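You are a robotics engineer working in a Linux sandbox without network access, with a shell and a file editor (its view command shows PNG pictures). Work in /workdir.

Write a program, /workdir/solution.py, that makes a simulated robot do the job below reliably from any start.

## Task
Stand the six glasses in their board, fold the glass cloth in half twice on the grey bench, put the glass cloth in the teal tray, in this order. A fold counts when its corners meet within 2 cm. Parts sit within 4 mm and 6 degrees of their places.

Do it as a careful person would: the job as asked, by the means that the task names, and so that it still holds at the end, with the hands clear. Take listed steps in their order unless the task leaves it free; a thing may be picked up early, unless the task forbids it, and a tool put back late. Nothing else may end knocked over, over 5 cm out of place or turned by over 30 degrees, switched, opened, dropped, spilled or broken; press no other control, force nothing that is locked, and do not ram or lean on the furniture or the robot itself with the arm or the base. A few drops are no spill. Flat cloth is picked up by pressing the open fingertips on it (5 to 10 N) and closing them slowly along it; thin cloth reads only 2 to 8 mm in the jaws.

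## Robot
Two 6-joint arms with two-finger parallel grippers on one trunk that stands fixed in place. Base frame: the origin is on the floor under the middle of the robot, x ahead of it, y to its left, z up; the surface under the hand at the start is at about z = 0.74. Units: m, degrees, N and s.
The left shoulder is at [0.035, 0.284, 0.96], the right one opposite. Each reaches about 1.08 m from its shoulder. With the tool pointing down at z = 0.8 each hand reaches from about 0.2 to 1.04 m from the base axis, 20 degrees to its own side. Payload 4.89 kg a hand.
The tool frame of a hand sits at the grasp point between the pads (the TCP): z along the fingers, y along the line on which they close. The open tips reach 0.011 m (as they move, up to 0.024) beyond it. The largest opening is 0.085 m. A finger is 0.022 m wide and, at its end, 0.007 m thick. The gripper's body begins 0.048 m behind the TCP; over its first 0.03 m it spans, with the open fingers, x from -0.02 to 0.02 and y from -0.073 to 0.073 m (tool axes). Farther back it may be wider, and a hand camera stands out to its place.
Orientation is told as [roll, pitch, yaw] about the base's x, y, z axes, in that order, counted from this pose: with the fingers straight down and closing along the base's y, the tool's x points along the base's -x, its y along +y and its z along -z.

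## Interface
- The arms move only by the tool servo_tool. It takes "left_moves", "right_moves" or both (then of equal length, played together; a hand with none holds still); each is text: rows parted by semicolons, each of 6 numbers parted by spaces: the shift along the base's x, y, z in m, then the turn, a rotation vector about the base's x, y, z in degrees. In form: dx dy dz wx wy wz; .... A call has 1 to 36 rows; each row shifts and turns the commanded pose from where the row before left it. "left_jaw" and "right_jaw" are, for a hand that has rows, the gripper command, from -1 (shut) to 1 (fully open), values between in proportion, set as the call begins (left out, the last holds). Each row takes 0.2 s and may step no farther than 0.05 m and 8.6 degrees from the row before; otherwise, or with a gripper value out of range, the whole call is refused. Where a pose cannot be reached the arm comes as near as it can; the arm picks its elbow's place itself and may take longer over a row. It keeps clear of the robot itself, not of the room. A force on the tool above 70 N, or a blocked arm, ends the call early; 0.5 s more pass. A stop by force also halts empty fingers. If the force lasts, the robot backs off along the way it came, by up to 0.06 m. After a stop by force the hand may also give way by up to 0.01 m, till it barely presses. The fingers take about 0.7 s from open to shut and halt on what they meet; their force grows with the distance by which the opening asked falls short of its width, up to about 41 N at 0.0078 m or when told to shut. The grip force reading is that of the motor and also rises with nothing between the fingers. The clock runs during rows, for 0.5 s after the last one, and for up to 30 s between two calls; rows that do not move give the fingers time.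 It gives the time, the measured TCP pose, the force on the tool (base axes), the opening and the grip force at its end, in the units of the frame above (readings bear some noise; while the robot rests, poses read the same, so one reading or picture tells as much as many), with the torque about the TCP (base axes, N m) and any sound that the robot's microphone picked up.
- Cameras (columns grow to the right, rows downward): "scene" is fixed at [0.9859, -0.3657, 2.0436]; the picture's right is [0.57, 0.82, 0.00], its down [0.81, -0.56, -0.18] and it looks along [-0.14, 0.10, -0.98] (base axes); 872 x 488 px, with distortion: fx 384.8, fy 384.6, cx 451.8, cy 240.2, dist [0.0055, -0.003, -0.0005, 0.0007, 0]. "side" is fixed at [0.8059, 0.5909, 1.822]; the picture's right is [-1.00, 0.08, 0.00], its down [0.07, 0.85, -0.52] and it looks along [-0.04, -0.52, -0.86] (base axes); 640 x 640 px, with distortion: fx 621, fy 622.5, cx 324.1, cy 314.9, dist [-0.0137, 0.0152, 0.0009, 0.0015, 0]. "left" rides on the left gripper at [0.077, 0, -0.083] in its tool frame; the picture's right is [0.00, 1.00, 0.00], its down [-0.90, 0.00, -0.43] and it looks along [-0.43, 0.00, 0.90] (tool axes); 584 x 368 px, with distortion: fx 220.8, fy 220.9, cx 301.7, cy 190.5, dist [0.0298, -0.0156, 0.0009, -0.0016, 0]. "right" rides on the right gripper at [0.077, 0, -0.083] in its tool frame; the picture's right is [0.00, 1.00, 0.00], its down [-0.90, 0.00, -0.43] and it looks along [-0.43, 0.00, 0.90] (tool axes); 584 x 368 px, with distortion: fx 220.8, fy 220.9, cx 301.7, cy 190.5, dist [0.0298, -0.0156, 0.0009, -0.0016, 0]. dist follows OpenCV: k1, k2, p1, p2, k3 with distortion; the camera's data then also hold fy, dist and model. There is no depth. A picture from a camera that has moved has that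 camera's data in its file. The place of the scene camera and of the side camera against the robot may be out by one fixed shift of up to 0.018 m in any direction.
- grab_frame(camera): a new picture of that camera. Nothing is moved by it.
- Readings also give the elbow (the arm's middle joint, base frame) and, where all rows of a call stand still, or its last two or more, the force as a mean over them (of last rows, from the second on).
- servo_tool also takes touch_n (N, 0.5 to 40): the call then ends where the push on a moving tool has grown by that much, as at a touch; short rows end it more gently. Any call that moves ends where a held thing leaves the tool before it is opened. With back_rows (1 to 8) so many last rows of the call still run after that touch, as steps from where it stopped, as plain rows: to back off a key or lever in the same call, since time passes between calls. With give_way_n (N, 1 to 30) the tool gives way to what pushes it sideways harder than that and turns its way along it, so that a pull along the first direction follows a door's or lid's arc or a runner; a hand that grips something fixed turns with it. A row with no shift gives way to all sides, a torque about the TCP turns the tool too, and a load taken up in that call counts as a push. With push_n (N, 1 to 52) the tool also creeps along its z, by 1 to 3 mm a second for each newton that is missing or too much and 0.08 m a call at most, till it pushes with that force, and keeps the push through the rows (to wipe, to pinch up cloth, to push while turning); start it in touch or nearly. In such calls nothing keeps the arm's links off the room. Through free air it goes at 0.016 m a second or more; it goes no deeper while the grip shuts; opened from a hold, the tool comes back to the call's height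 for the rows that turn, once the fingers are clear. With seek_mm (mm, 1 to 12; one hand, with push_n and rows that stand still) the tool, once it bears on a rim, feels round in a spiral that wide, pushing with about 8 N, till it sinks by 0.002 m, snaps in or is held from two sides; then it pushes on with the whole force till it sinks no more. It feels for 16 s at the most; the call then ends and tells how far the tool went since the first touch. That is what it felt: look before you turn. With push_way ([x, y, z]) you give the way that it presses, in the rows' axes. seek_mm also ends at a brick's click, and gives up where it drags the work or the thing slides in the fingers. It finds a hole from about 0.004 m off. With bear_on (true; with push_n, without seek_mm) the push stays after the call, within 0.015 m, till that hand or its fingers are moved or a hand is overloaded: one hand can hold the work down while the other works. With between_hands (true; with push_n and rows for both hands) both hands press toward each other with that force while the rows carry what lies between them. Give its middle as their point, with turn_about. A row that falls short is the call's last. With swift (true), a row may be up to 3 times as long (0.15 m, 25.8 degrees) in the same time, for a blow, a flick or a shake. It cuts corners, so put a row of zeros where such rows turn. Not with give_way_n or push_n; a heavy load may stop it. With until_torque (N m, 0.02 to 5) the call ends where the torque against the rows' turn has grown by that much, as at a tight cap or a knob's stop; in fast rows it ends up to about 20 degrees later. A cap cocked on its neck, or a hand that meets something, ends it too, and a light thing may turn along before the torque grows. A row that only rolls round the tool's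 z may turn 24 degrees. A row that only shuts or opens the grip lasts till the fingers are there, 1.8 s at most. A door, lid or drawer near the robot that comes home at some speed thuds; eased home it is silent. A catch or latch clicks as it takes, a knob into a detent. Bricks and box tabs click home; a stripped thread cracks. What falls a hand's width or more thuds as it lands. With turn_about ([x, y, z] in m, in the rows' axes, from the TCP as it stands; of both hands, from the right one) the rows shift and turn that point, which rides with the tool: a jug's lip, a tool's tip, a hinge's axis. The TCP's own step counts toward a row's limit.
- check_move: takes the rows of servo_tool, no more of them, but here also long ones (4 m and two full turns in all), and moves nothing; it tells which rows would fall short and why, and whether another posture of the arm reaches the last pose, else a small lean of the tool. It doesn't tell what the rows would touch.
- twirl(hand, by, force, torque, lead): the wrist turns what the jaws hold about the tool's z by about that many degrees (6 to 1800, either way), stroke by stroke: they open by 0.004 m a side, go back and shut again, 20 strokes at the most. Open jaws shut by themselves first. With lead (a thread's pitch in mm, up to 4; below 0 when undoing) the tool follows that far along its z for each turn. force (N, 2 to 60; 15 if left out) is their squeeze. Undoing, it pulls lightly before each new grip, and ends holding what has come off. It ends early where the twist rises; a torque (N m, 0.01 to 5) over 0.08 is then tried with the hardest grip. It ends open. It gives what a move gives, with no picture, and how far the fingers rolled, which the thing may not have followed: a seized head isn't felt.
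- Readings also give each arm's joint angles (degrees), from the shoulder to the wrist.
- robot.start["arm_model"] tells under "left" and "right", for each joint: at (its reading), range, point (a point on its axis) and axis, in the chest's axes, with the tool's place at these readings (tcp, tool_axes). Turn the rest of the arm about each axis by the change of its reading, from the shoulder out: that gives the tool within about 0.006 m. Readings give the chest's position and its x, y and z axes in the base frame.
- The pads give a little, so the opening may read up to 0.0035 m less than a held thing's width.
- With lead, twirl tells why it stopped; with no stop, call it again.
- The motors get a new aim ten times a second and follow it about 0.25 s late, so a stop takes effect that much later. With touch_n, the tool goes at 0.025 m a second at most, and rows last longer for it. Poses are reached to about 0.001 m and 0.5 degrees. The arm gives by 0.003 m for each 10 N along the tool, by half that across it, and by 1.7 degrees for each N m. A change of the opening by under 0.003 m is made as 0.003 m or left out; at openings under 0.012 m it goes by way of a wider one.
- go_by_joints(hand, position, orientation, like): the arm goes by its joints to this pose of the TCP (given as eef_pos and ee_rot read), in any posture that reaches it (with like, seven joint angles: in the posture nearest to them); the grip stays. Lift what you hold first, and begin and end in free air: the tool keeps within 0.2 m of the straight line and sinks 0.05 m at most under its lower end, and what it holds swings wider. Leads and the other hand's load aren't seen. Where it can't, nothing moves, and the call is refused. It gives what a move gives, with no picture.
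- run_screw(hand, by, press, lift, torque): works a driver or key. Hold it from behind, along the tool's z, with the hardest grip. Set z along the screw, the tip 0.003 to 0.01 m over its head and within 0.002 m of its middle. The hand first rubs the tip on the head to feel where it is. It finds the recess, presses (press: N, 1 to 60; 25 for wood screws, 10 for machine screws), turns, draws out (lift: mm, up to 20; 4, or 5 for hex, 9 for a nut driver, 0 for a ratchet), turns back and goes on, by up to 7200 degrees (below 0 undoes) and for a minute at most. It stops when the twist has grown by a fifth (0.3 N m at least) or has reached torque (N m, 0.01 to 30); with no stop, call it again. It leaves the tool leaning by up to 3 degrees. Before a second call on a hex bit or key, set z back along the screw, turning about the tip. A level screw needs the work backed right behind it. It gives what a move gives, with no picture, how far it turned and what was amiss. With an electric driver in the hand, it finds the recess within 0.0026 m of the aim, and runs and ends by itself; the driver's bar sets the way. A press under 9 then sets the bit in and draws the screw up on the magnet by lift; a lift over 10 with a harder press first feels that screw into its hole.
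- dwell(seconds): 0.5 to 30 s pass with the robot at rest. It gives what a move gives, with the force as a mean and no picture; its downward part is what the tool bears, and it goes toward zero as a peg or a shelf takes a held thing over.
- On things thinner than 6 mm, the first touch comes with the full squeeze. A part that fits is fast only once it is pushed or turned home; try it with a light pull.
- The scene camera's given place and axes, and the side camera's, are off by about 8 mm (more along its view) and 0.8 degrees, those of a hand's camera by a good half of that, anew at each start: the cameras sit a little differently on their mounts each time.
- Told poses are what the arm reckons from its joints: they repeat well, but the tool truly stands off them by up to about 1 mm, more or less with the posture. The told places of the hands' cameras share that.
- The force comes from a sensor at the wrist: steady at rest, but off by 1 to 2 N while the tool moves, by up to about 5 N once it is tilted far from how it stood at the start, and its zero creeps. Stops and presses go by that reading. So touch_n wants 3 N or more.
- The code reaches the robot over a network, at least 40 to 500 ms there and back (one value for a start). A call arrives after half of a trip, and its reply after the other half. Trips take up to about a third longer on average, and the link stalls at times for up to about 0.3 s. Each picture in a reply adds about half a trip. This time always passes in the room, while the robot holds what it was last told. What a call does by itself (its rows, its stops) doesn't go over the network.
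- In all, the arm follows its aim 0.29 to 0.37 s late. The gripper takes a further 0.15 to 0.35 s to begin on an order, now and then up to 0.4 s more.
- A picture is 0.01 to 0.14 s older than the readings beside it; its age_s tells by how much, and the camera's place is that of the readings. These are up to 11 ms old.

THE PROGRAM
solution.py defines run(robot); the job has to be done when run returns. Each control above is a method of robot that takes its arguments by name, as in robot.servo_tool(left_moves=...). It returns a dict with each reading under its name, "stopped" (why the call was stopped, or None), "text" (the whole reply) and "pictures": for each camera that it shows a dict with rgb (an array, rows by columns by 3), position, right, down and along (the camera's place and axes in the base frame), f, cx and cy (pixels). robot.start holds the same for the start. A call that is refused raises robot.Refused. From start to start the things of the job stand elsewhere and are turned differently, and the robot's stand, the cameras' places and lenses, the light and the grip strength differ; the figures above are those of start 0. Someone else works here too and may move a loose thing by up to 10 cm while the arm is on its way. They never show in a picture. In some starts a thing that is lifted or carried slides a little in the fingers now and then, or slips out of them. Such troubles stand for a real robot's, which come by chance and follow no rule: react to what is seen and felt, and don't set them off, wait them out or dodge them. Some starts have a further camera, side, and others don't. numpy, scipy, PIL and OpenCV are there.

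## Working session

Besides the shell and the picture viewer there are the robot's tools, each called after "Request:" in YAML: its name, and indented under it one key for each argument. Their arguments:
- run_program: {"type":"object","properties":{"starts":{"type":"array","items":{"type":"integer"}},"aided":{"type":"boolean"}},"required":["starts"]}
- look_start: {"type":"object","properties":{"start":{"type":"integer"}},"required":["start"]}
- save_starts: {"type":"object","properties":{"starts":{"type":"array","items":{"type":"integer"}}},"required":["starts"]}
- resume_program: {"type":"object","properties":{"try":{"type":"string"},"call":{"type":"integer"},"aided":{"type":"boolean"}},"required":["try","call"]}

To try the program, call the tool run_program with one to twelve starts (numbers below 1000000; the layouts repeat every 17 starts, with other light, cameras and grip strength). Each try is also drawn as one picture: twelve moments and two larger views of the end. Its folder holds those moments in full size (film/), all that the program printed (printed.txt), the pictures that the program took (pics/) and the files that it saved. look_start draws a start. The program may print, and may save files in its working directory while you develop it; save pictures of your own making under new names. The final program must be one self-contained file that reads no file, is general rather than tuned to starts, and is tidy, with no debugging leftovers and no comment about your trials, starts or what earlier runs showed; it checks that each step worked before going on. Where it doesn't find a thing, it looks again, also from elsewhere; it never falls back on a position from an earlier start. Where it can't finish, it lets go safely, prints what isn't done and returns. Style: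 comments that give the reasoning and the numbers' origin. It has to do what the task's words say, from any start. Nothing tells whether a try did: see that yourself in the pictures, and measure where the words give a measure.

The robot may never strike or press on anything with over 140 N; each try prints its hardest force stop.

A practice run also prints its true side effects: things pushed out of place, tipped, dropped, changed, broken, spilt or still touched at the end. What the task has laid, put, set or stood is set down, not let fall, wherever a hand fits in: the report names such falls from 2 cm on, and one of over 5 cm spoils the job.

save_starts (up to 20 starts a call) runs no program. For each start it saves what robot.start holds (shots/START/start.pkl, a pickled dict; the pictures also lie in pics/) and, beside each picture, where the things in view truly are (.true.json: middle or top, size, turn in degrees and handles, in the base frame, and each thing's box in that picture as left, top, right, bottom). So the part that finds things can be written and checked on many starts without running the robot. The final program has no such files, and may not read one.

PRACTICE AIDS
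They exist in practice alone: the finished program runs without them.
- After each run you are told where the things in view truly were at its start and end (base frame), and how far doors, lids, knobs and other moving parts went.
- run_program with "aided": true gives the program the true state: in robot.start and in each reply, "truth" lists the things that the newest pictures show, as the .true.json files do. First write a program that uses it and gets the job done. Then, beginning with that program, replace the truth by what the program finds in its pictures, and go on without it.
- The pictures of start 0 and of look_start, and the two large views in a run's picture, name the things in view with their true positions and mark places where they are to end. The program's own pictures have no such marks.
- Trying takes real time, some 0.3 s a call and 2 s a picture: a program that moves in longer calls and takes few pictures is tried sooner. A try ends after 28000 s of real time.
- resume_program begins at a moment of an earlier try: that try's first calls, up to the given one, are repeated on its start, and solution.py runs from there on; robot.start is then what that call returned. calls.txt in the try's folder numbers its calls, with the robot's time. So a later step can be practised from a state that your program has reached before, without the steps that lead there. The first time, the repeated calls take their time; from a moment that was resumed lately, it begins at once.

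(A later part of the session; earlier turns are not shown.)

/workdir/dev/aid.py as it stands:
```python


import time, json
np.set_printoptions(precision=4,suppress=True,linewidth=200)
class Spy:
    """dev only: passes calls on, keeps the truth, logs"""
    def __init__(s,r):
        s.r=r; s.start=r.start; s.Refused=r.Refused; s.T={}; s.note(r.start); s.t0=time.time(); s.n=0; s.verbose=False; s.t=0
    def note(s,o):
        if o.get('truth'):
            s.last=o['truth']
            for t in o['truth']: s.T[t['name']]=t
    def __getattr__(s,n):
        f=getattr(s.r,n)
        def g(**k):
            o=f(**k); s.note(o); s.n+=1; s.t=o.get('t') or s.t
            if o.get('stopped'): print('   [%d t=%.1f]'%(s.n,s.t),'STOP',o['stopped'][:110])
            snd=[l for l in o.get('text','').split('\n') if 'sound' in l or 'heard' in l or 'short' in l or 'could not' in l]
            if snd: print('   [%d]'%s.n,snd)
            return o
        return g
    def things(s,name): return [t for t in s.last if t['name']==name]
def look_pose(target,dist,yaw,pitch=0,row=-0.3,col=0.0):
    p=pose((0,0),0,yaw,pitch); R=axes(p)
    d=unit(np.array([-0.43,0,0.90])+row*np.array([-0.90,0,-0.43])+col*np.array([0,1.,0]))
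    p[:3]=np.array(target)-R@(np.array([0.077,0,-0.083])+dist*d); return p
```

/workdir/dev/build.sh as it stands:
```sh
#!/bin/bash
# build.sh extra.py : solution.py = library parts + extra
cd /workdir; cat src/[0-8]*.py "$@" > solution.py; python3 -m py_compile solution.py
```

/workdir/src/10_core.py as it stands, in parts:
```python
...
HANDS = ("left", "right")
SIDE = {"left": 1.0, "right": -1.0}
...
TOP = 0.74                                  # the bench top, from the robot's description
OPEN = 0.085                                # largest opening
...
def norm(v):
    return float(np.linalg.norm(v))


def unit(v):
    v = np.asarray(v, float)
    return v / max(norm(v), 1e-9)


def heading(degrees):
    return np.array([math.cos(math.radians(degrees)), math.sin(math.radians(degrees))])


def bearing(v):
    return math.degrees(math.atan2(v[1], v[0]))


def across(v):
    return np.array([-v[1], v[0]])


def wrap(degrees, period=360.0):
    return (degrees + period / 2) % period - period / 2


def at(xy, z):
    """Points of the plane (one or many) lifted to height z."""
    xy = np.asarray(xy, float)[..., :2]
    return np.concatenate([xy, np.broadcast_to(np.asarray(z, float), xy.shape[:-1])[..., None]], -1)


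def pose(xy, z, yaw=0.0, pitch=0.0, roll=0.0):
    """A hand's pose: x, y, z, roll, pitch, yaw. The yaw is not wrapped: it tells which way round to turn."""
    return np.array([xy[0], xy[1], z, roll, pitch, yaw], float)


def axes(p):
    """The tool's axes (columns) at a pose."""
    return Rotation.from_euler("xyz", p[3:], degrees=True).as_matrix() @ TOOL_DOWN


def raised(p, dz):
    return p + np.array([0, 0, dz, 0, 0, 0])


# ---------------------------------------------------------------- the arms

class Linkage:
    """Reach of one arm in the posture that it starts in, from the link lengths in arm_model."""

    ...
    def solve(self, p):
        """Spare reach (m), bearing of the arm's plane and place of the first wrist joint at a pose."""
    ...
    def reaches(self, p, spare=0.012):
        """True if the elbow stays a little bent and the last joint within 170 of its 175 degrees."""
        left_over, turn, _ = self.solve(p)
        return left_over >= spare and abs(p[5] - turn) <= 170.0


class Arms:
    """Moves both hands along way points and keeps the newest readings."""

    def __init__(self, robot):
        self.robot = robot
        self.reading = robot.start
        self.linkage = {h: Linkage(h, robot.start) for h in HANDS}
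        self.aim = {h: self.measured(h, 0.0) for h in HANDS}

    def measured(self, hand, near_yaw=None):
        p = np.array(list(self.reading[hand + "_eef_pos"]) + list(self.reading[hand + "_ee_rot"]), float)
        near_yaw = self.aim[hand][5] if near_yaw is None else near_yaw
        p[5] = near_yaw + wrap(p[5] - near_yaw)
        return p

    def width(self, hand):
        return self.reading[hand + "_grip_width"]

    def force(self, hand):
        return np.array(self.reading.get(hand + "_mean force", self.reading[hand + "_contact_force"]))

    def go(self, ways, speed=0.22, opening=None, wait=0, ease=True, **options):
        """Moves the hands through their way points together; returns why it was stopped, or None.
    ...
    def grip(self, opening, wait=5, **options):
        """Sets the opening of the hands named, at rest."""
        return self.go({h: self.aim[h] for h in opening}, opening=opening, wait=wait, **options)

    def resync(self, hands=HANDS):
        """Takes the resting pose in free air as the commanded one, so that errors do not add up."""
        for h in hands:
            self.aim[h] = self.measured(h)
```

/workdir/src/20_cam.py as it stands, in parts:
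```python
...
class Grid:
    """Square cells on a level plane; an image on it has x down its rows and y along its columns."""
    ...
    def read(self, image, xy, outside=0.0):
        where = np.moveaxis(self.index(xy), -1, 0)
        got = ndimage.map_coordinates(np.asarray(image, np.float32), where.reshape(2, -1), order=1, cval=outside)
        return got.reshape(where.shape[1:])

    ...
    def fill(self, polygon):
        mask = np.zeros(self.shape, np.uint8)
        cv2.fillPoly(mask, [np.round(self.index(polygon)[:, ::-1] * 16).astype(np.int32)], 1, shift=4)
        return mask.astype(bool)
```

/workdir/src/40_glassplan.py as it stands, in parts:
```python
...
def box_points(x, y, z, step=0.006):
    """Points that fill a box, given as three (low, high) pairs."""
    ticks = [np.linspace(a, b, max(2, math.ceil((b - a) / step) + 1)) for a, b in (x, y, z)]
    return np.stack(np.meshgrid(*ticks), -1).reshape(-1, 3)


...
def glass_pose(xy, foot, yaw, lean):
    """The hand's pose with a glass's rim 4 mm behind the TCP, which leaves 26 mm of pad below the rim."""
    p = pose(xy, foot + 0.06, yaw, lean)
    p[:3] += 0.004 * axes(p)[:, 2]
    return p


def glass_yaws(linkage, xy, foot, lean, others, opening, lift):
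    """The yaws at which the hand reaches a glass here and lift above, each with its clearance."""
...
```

View /workdir/pics/m.png

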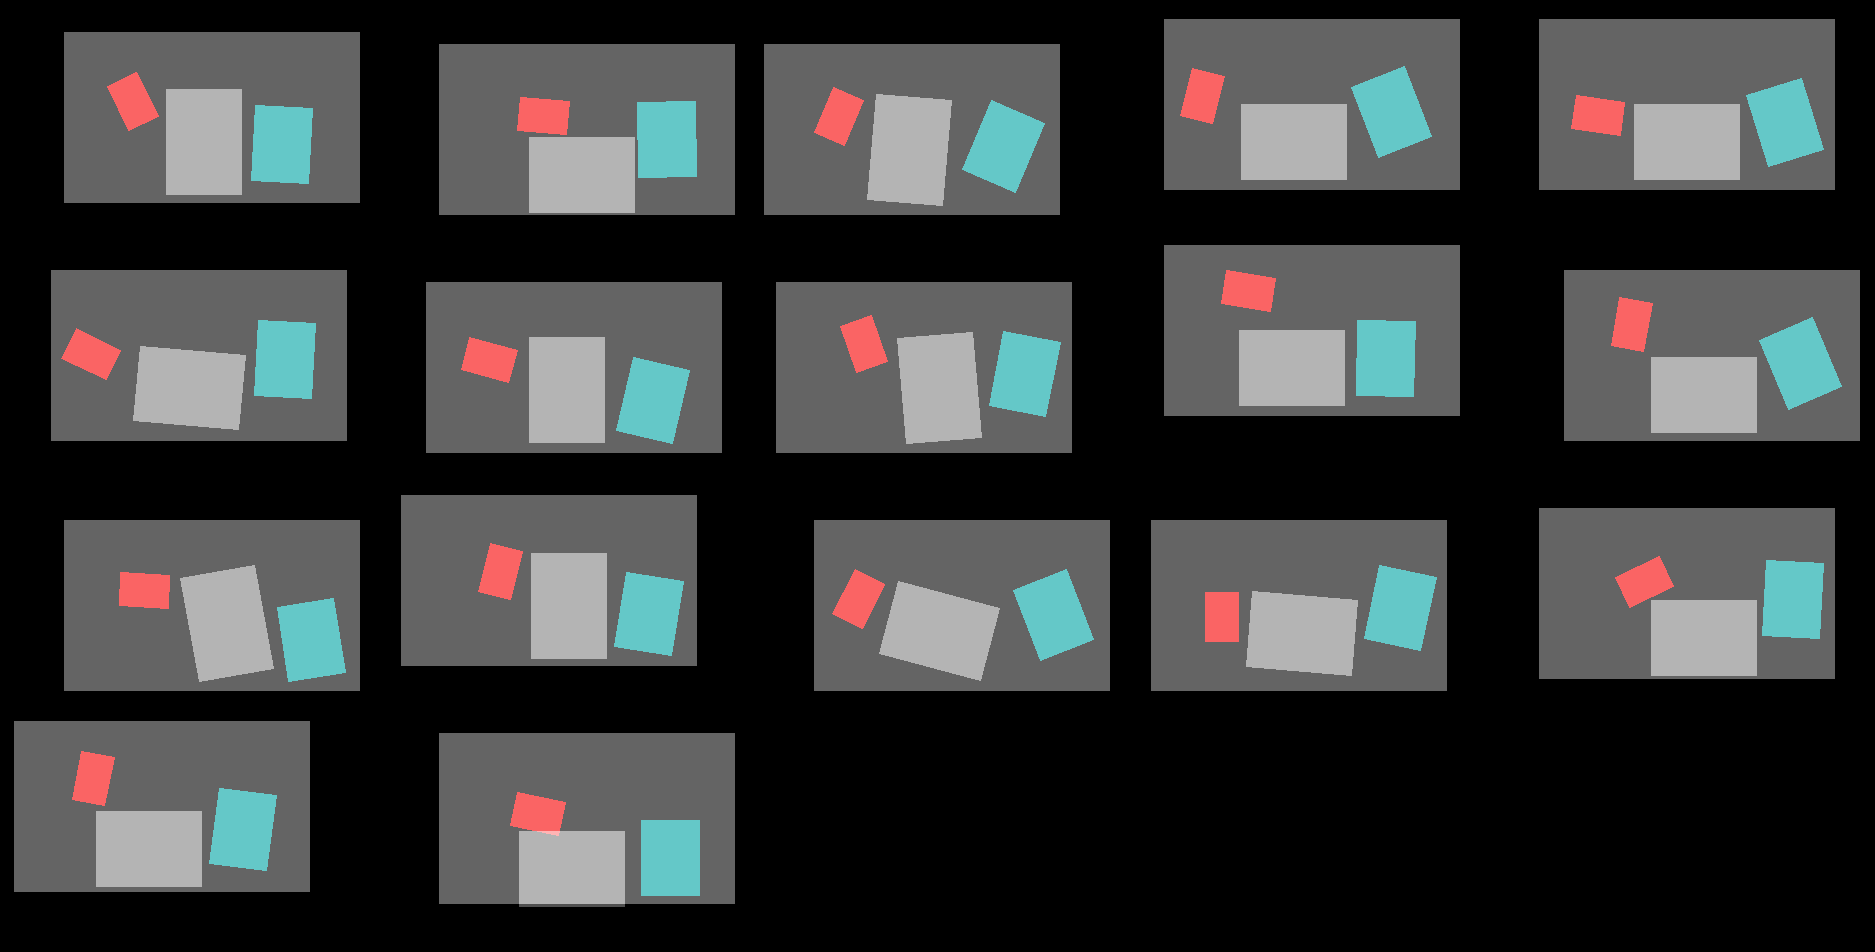

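View /workdir/pics/m2.png

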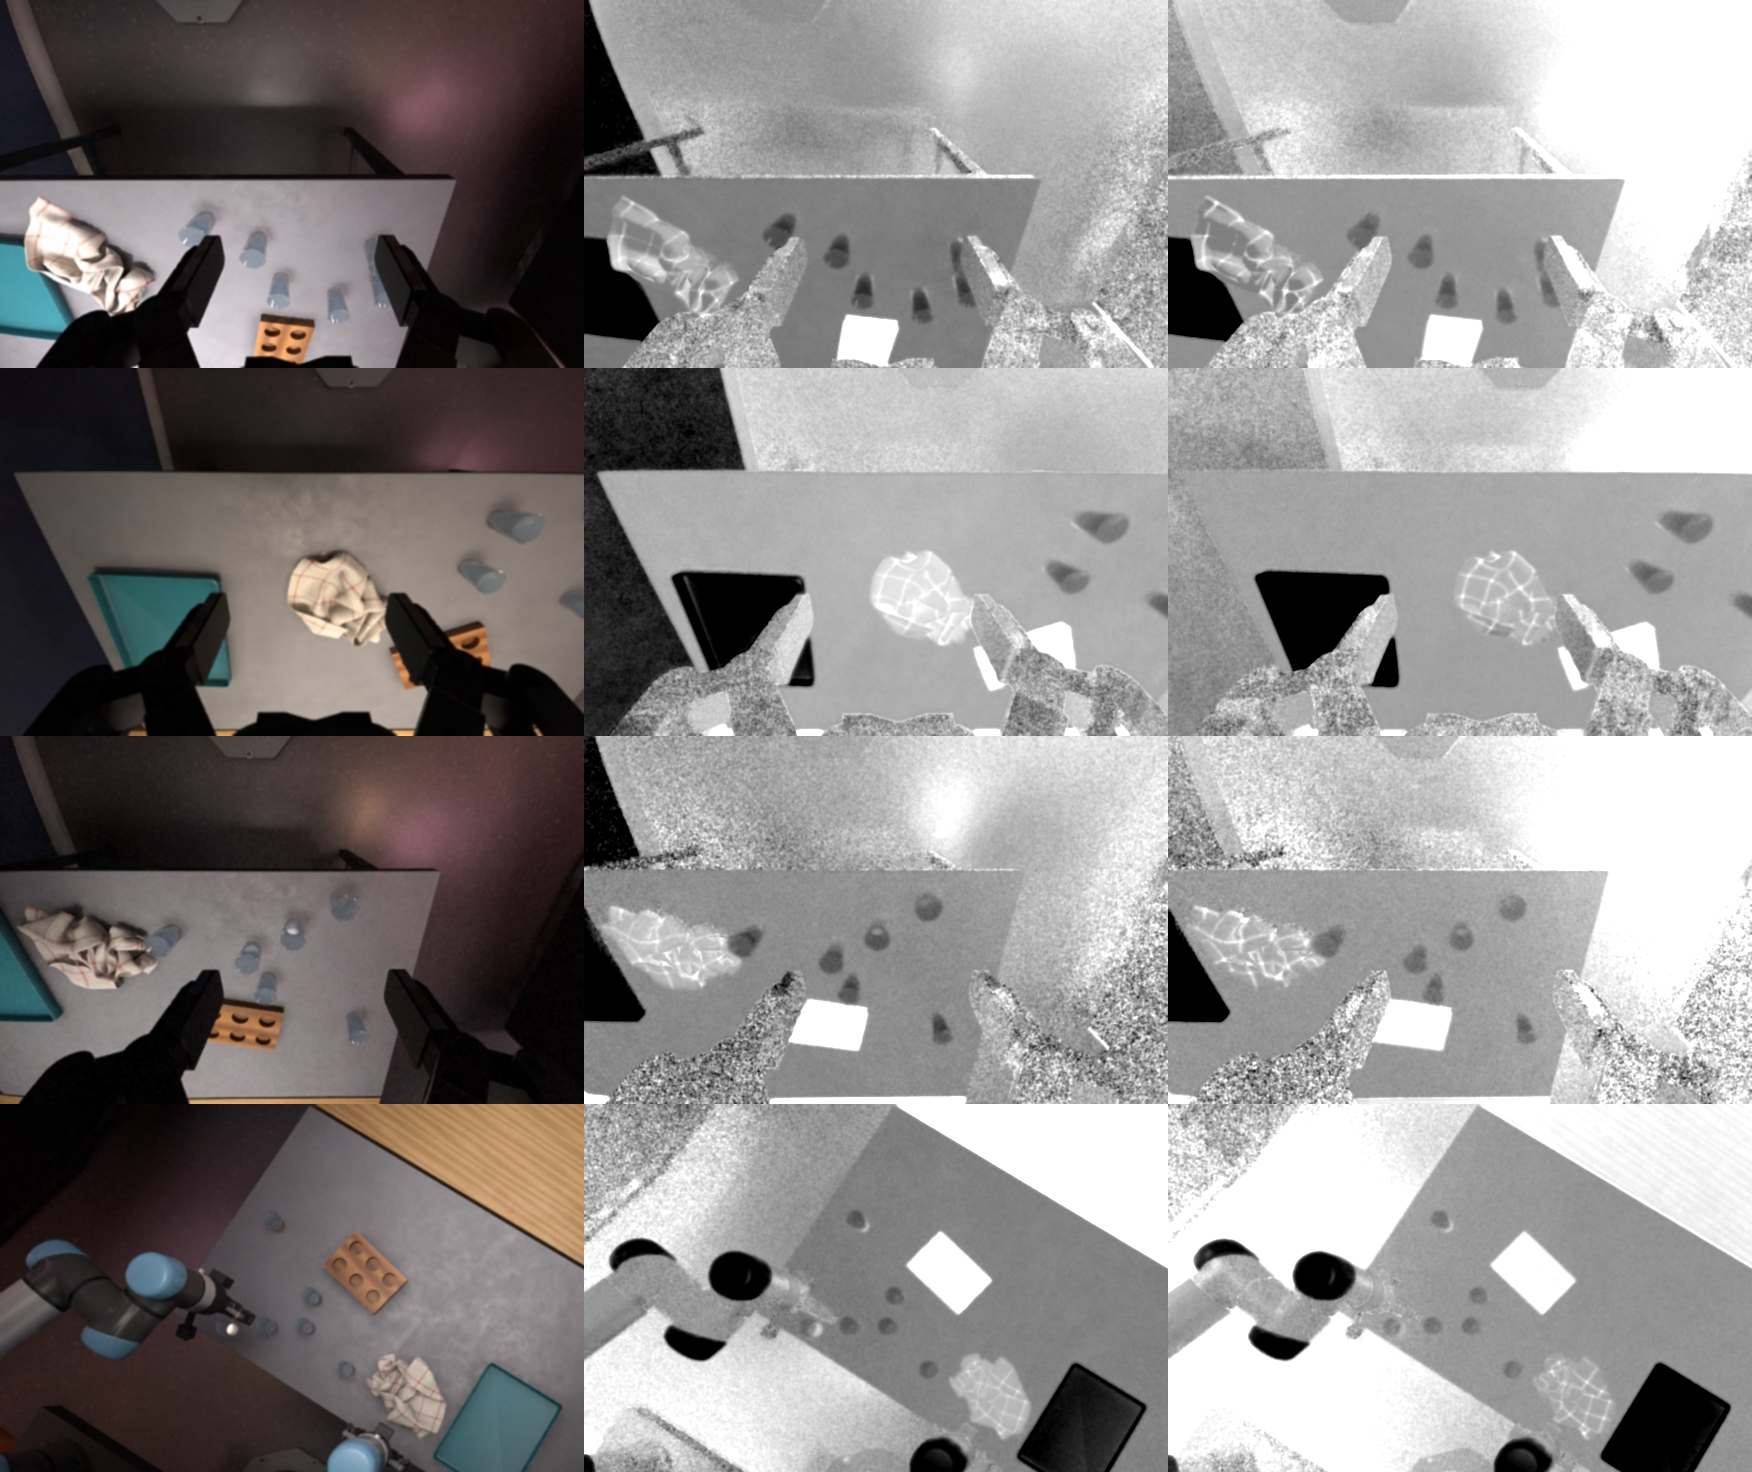

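```bash
cd /workdir
python3 - <<'E'
s=open('/workdir/src/10_core.py').read()
s=s.replace('''

# ---------------------------------------------------------------- the arms
''','''

def leaned(p, toward, degrees):
    """The pose tipped about its TCP so that the fingers swing toward a direction of the plane."""
    tip = Rotation.from_rotvec(at(-across(unit(toward)), 0.0) * math.radians(degrees))
    angles = (tip * Rotation.from_euler("xyz", p[3:], degrees=True)).as_euler("xyz", degrees=True)
    return np.r_[p[:3], angles[:2], p[5] + wrap(angles[2] - p[5])]


def rectangle(centre, along, size):
    """Corners, counter-clockwise, of a rectangle whose first side runs along a unit vector."""
    signs = np.array([(1, 1), (-1, 1), (-1, -1), (1, -1)]) * np.array(size) / 2
    return np.asarray(centre)[:2] + signs[:, :1] * along + signs[:, 1:] * across(along)


# ---------------------------------------------------------------- the arms
''',1)
s=s.replace('''        return left_over >= spare and abs(p[5] - turn) <= 170.0
''','''        return left_over >= spare and abs(p[5] - turn) <= 170.0

    def eased(self, p):
        """The pose, with the fingers swung outward as far as it takes to reach it."""
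        out = (p[:3] - self.base)[:2]
        for degrees in range(0, 62, 2):
            q = leaned(p, out, degrees)
            if self.solve(q)[0] >= 0.02:
                break
        return q
''',1)
open('/workdir/src/10_core.py','w').write(s)
E
cat > dev/qg.py <<'E'

def quick_glasses(robot,A):
    """dev: aided, low carry; ignores failures"""
    L=A.linkage['left']; h='left'
    A.go({'right':pose((0.45,-0.45),1.05),'left':pose((0.45,0.45),1.05)}); robot.grab_frame(camera='scene')
    G=[np.array(t['centre'][:2]) for t in robot.things('tasting glass')]
    bd=robot.T['tasting board']; c=np.array(bd['centre'][:2]); u=heading(bd['yaw'])
    H=[c+i*0.064*u+j*0.032*across(u) for i in(-1,0,1) for j in(-1,1)]
    H.sort(key=lambda p:-norm(p-L.base[:2])); placed=[]; fails=0
    while H and G and fails<4:
        hole=H[0]
        g=min(G,key=lambda p:norm(p-c)); G=[p for p in G if p is not g]
        best=None
        for lean in (0,-8,-15,15,20,25,30,35,40,45):
            ys=[(y,cl) for y,cl in glass_yaws(L,hole,0.748,lean,placed,0.053,0.03) if cl>0.004]
            ps=[(y,cl) for y,cl in glass_yaws(L,g,0.74,lean,[at(p,0.8) for p in G]+placed,0.066,0.06) if cl>0.004]
            if ys and ps:
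                best=min(((abs(y-y2)+abs(y2-A.aim[h][5])*0.5-10000*min(cl,0.01)-10000*min(cl2,0.01),y,y2,cl,cl2) for y,cl in ys for y2,cl2 in ps)); break
        if best is None: print('NO PLAN',hole); hole=np.array([c[0]-0.1,c[1]+0.17+0.06*fails]); H[0]=hole; G.append(g); fails+=1; continue
        _,yp,yg,cl,cl2=best
        pg=glass_pose(g,0.74,yg,lean)
        A.go({h:[pose(A.aim[h],max(0.87,A.aim[h][2]),A.aim[h][5],A.aim[h][4]),raised(pg,0.075),raised(pg,0.05)]},opening={h:0.066},wait=1)
        for k in range(4):
            robot.grab_frame(camera=h)
            tg=min(robot.things('tasting glass'),key=lambda t:norm(np.array(t['centre'][:2])-g))
            d=norm(np.array(tg['centre'][:2])-g)
            if d>0.002: print('MOVED',k,g,tg['centre'],robot.t)
            elif k: break
            g=np.array(tg['centre'][:2]); pg=glass_pose(g,0.74,yg,lean); A.go({h:raised(pg,0.035 if d<0.002 else 0.05)},wait=2)
        A.go({h:pg},speed=0.12)
        A.grip({h:0.036},wait=3)
        ph=glass_pose(hole,0.748,yp,lean)
        st=A.go({h:[raised(pg,0.03),raised(ph,0.022)]},speed=0.15) if A.width(h)>0.04 else 'missed'
        if st or A.width(h)<0.04:
            fails+=1; at_=A.measured(h); A.go({h:raised(A.aim[h],0.1)},opening={h:0.066},wait=3); robot.grab_frame(camera=h)
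            tg=min(robot.things('tasting glass'),key=lambda t:norm(np.array(t['centre'][:2])-at_[:2])); print('LOST',st,'from',g,'to',hole,'at',at_[:3],tg)
            if tg['tilt']<3 and tg['centre'][2]<0.772: G.append(np.array(tg['centre'][:2]))
            continue
        robot.grab_frame(camera=h); tg=min(robot.things('tasting glass'),key=lambda t:norm(np.array(t['centre'][:2])-hole))
        e=np.array(tg['centre'])-at(hole,0.80)
        if norm(e)>0.002 or tg['tilt']>1: print('INHAND',e,tg['tilt'])
        if norm(np.array(robot.T['tasting board']['centre'][:2])-c)>0.002: print('BOARD MOVED',c,robot.T['tasting board'])
        A.go({h:raised(ph,-0.004)},speed=0.03,ease=False,touch_n=4)
        A.grip({h:0.053},wait=2)
        A.go({h:raised(A.aim[h],0.05)}); A.resync([h])
        placed.append(at(hole,0.806)); H.pop(0)
    A.go({h:[raised(A.aim[h],0.08),pose((0.45,0.45),1.05)]}); robot.grab_frame(camera='scene')
    print('GLASSES DONE call',robot.n,robot.t,time.time()-robot.t0,[(t['centre'][2],t['tilt']) for t in robot.things('tasting glass')])
E
cat > dev/cl.py <<'E'

def tip(w): return float(np.interp(w,[0,0.02,0.043,0.066,0.085],[0.0240,0.0236,0.0217,0.017,0.011]))
def corners(robot,cam='side',tag=''):
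    robot.grab_frame(camera=cam); c=robot.T['glass cloth']; C=np.array(c['own_corners'])
    print(tag,'[%d] t=%.0f real=%.0f'%(robot.n,robot.t,time.time()-robot.t0),C.tolist(),'open',c['lies_open'],'top',c['top_z'],{k:v for k,v in c.items() if k not in('name','centre','corners','own_corners','lies_open','top_z','box')},flush=True); return C
def near_yaw(y,ref=0,period=180): return ref+wrap(y-ref,period)
def pinch_pose(A,h,xy,yaw,w,pitch=None):
    for pt in ([pitch] if pitch is not None else (0,-5,5,-10,10,-15,15,-20,20,-25,25,-30,30)):
        p=pose(xy,TOP+0.004+0.011*abs(math.sin(math.radians(pt))),yaw,pt); p[:3]-=tip(w)*axes(p)[:,2]
        if A.linkage[h].reaches(p) and A.linkage[h].reaches(raised(p,0.05)): break
    return p
def pinch(A,spots,w=0.035,push=6):
    """spots: hand->(xy,yaw,pitch)"""
    P={h:pinch_pose(A,h,s[0],s[1],w,s[2] if len(s)>2 else None) for h,s in spots.items()}
    A.go({h:[A.linkage[h].eased(pose(A.aim[h],max(A.aim[h][2],0.84),A.aim[h][5])),raised(p,0.07),raised(p,0.02),p] for h,p in P.items()},opening={h:w for h in P})
    A.go(P,wait=2,push_n=push)
    A.grip({h:0 for h in P},wait=1,push_n=push); print('  shut',[(h,round(A.measured(h)[2],4),round(A.force(h)[2],1),A.width(h),A.reading[h+'_grasp_force']) for h in P],A.reading['t'])
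class Room:
    def __init__(s,T):
        s.g=g=Grid([0.2,-0.9],[1.35,0.8],0.005)
        b=T['grey bench']; bench=g.fill(rectangle(b['top'],heading(b['yaw']),b['size'])); s.edge=b['top'][0]-0.34
        t=T['linen tray']; tray=g.fill(rectangle(t['top'],heading(t['yaw']),(0.23,0.30)))
        d=T['tasting board']; board=g.fill(rectangle(d['centre'],heading(d['yaw']),d['size']))
        f=bench&~tray&~board
        s.sd=(ndimage.distance_transform_edt(f)-ndimage.distance_transform_edt(~f))*g.cell
    def plan(s,bearings,width,back,lie,cost):
        X=np.stack(np.meshgrid(np.arange(0.5,0.95,0.01),np.arange(-0.35,0.4,0.01)),-1).reshape(-1,2); best=[]
        for b in bearings:
            u=heading(b); P=box_points((-back,lie),(-width/2,width/2),(0,0),0.03)[::2]; P=P[:,:1]*u+P[:,1:2]*across(u)
            m=s.g.read(s.sd,X[:,None]+P,-1).min(1); sc=np.minimum(m,0.04)-cost(X,u,b); k=sc.argmax(); best.append((sc[k],X[k],u,m[k]))
        r=max(best,key=lambda b:b[0]); print('  plan',r[1],bearing(r[2]),'margin %.3f'%r[3]); return r[1],r[2]
def drape(L,h,mu=0.6):
    """horizontal distance from trailing edge to a grip h above the bench"""
    s=np.linspace(1e-4,L,300); a=mu*s; k=np.argmin(abs(s+np.sqrt(h*h+2*a*h)-L)); return s[k]+a[k]*math.acosh(1+h/a[k])
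def lay(A,offs,yaws,P,u,L,h_end,slide,speed=0.13):
    hs=np.r_[np.linspace(L-0.012,h_end,9)]
    pts=[(-slide,L+0.025),(-slide,L-0.005)]+[(drape(L,h)-slide*(1-min(1,(k+1)/5)),h) for k,h in enumerate(hs)]
    W={h:[A.linkage[h].eased(pose(P+offs[h]+d*u,TOP+z+0.02,yaws[h])) for d,z in pts] for h in offs}
    A.go({h:w[0] for h,w in W.items()},speed=0.18,wait=3)
    A.go({h:w[1:] for h,w in W.items()},speed=speed)
def reachcost(X,hand,lim): return np.maximum(0,np.linalg.norm(X-[0.06,0.42*SIDE[hand]],axis=-1)-lim)
def stretch(A,lim,f=2.0):
    u=unit(A.aim['left'][:3]-A.aim['right'][:3]); u6=np.r_[u,0,0,0]; A.go({h:A.aim[h] for h in HANDS},wait=3); f0=(A.force('right')-A.force('left'))@u/2
    while norm(A.aim['left'][:3]-A.aim['right'][:3])<lim:
        A.go({'left':A.aim['left']+0.007*u6,'right':A.aim['right']-0.007*u6},wait=2)
        t=(A.force('right')-A.force('left'))@u/2-f0; d=norm(A.measured('left')[:3]-A.measured('right')[:3]); print('  stretch %.3f %.1f'%(d,t))
        if t>f: break
    return d
def handlook(robot,A,h,target,yaw,dist=0.25):
    A.go({h:A.linkage[h].eased(look_pose(target,dist,yaw))},opening={h:OPEN}); robot.grab_frame(camera=h)
def spread(robot,A):
    room=Room(robot.T)
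    C=corners(robot,'scene','heap'); m=np.array(robot.T['glass cloth']['centre'])
    handlook(robot,A,'right',m,0,0.3); C=corners(robot,'scene','heap'); m=np.array(robot.T['glass cloth']['centre'])
    u=unit((m-C[3])[:2]); y=near_yaw(bearing(u))
    pinch(A,{'right':(C[3,:2]+0.02*u,y)})
    P,u=room.plan(range(-130,-60,10),0.16,0.08,0.25,lambda X,u,b:0.3*reachcost(X,'left',0.8)+0.3*reachcost(X-0.08*u,'right',0.85)+0.02*abs(X[:,1]-0.05))
    A.go({'right':[raised(A.aim['right'],0.12),pose(m,1.05,y),A.linkage['right'].eased(pose(P-0.08*u,1.29,90))],'left':[A.aim['left']]*3},speed=0.2); corners(robot,tag='hang')
    lay(A,{'right':np.zeros(2)},{'right':90},P,u,0.51,0.14,0.08); C=corners(robot,tag='tail')
    u=unit(A.aim['right'][:2]-C[1,:2]); y=near_yaw(bearing(u),-50)
    handlook(robot,A,'left',C[1],y); pinch(A,{'left':(C[1,:2]+0.02*u,y)})
    P,u=room.plan(range(150,215,10),0.28,0.06,0.16,lambda X,u,b:0.3*reachcost(X,'left',0.85)+0.3*reachcost(X,'right',0.85)+0.0002*abs(b-180)+0.02*abs(X[:,1]))
    n=-across(u); yw={'left':bearing(-n),'right':bearing(n)}
    A.go({h:[raised(A.aim[h],0.1),A.linkage[h].eased(pose(P-0.06*u+SIDE[h]*0.22*n,1.06,yw[h]))] for h in HANDS},speed=0.18)
    d=stretch(A,0.52); corners(robot,tag='diag')
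    lay(A,{h:SIDE[h]*(d/2-0.006)*n for h in HANDS},yw,P,u,0.245,0.05,0.06); C=corners(robot,tag='flaps'); robot.grab_frame(camera='scene')
    # right holds corner 3, left corner 1; short edges 3-2 and 1-0
    keep,free,k=('right','left',2) if C[2,2]>C[0,2] else ('left','right',0)
    A.go({free:raised(A.aim[free],0.0)},opening={free:0.04},wait=3); A.go({free:raised(A.aim[free],0.1)})
    y=near_yaw(bearing(u),0); handlook(robot,A,free,C[k],y); C=corners(robot,tag='tip')
    b=unit(unit(C[1,:2]-C[k,:2])+unit(C[3,:2]-C[k,:2])); pinch(A,{free:(C[k,:2]+0.02*b,near_yaw(bearing(b)))})
    cost=lambda X,u,b:0.3*reachcost(X-0.14*across(u),'left',0.85)+0.3*reachcost(X+0.14*across(u),'right',0.85)+0.0002*abs(b-180)+0.02*abs(X[:,1])
    P,u=room.plan(range(135,230,5),0.30,0.05,0.22,cost)
    n=-across(u); yw={'left':bearing(-n)+45,'right':bearing(n)-45}
    A.go({h:[raised(A.aim[h],0.1),A.linkage[h].eased(pose(P-0.05*u+SIDE[h]*0.115*n,1.21,yw[h]))] for h in HANDS},speed=0.18)
    d=stretch(A,0.32); corners(robot,tag='edge')
    lay(A,{h:SIDE[h]*(d/2-0.004)*n for h in HANDS},yw,P,u,0.41,0.10,0.05); C=corners(robot,tag='laid')
    robot.grab_frame(camera='left'); robot.grab_frame(camera='right'); robot.grab_frame(camera='scene')
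E
cat > dev/x.py <<'E'

def run(robot):
    robot=Spy(robot); A=Arms(robot)
    quick_glasses(robot,A); spread(robot,A)
E
sed -i "s/if o.get('stopped'): print/if o.get('stopped') and 'as much as was asked' not in o['stopped']: print/" dev/aid.py
dev/build.sh dev/aid.py dev/qg.py dev/cl.py dev/x.py
```

```text
(no output)
```

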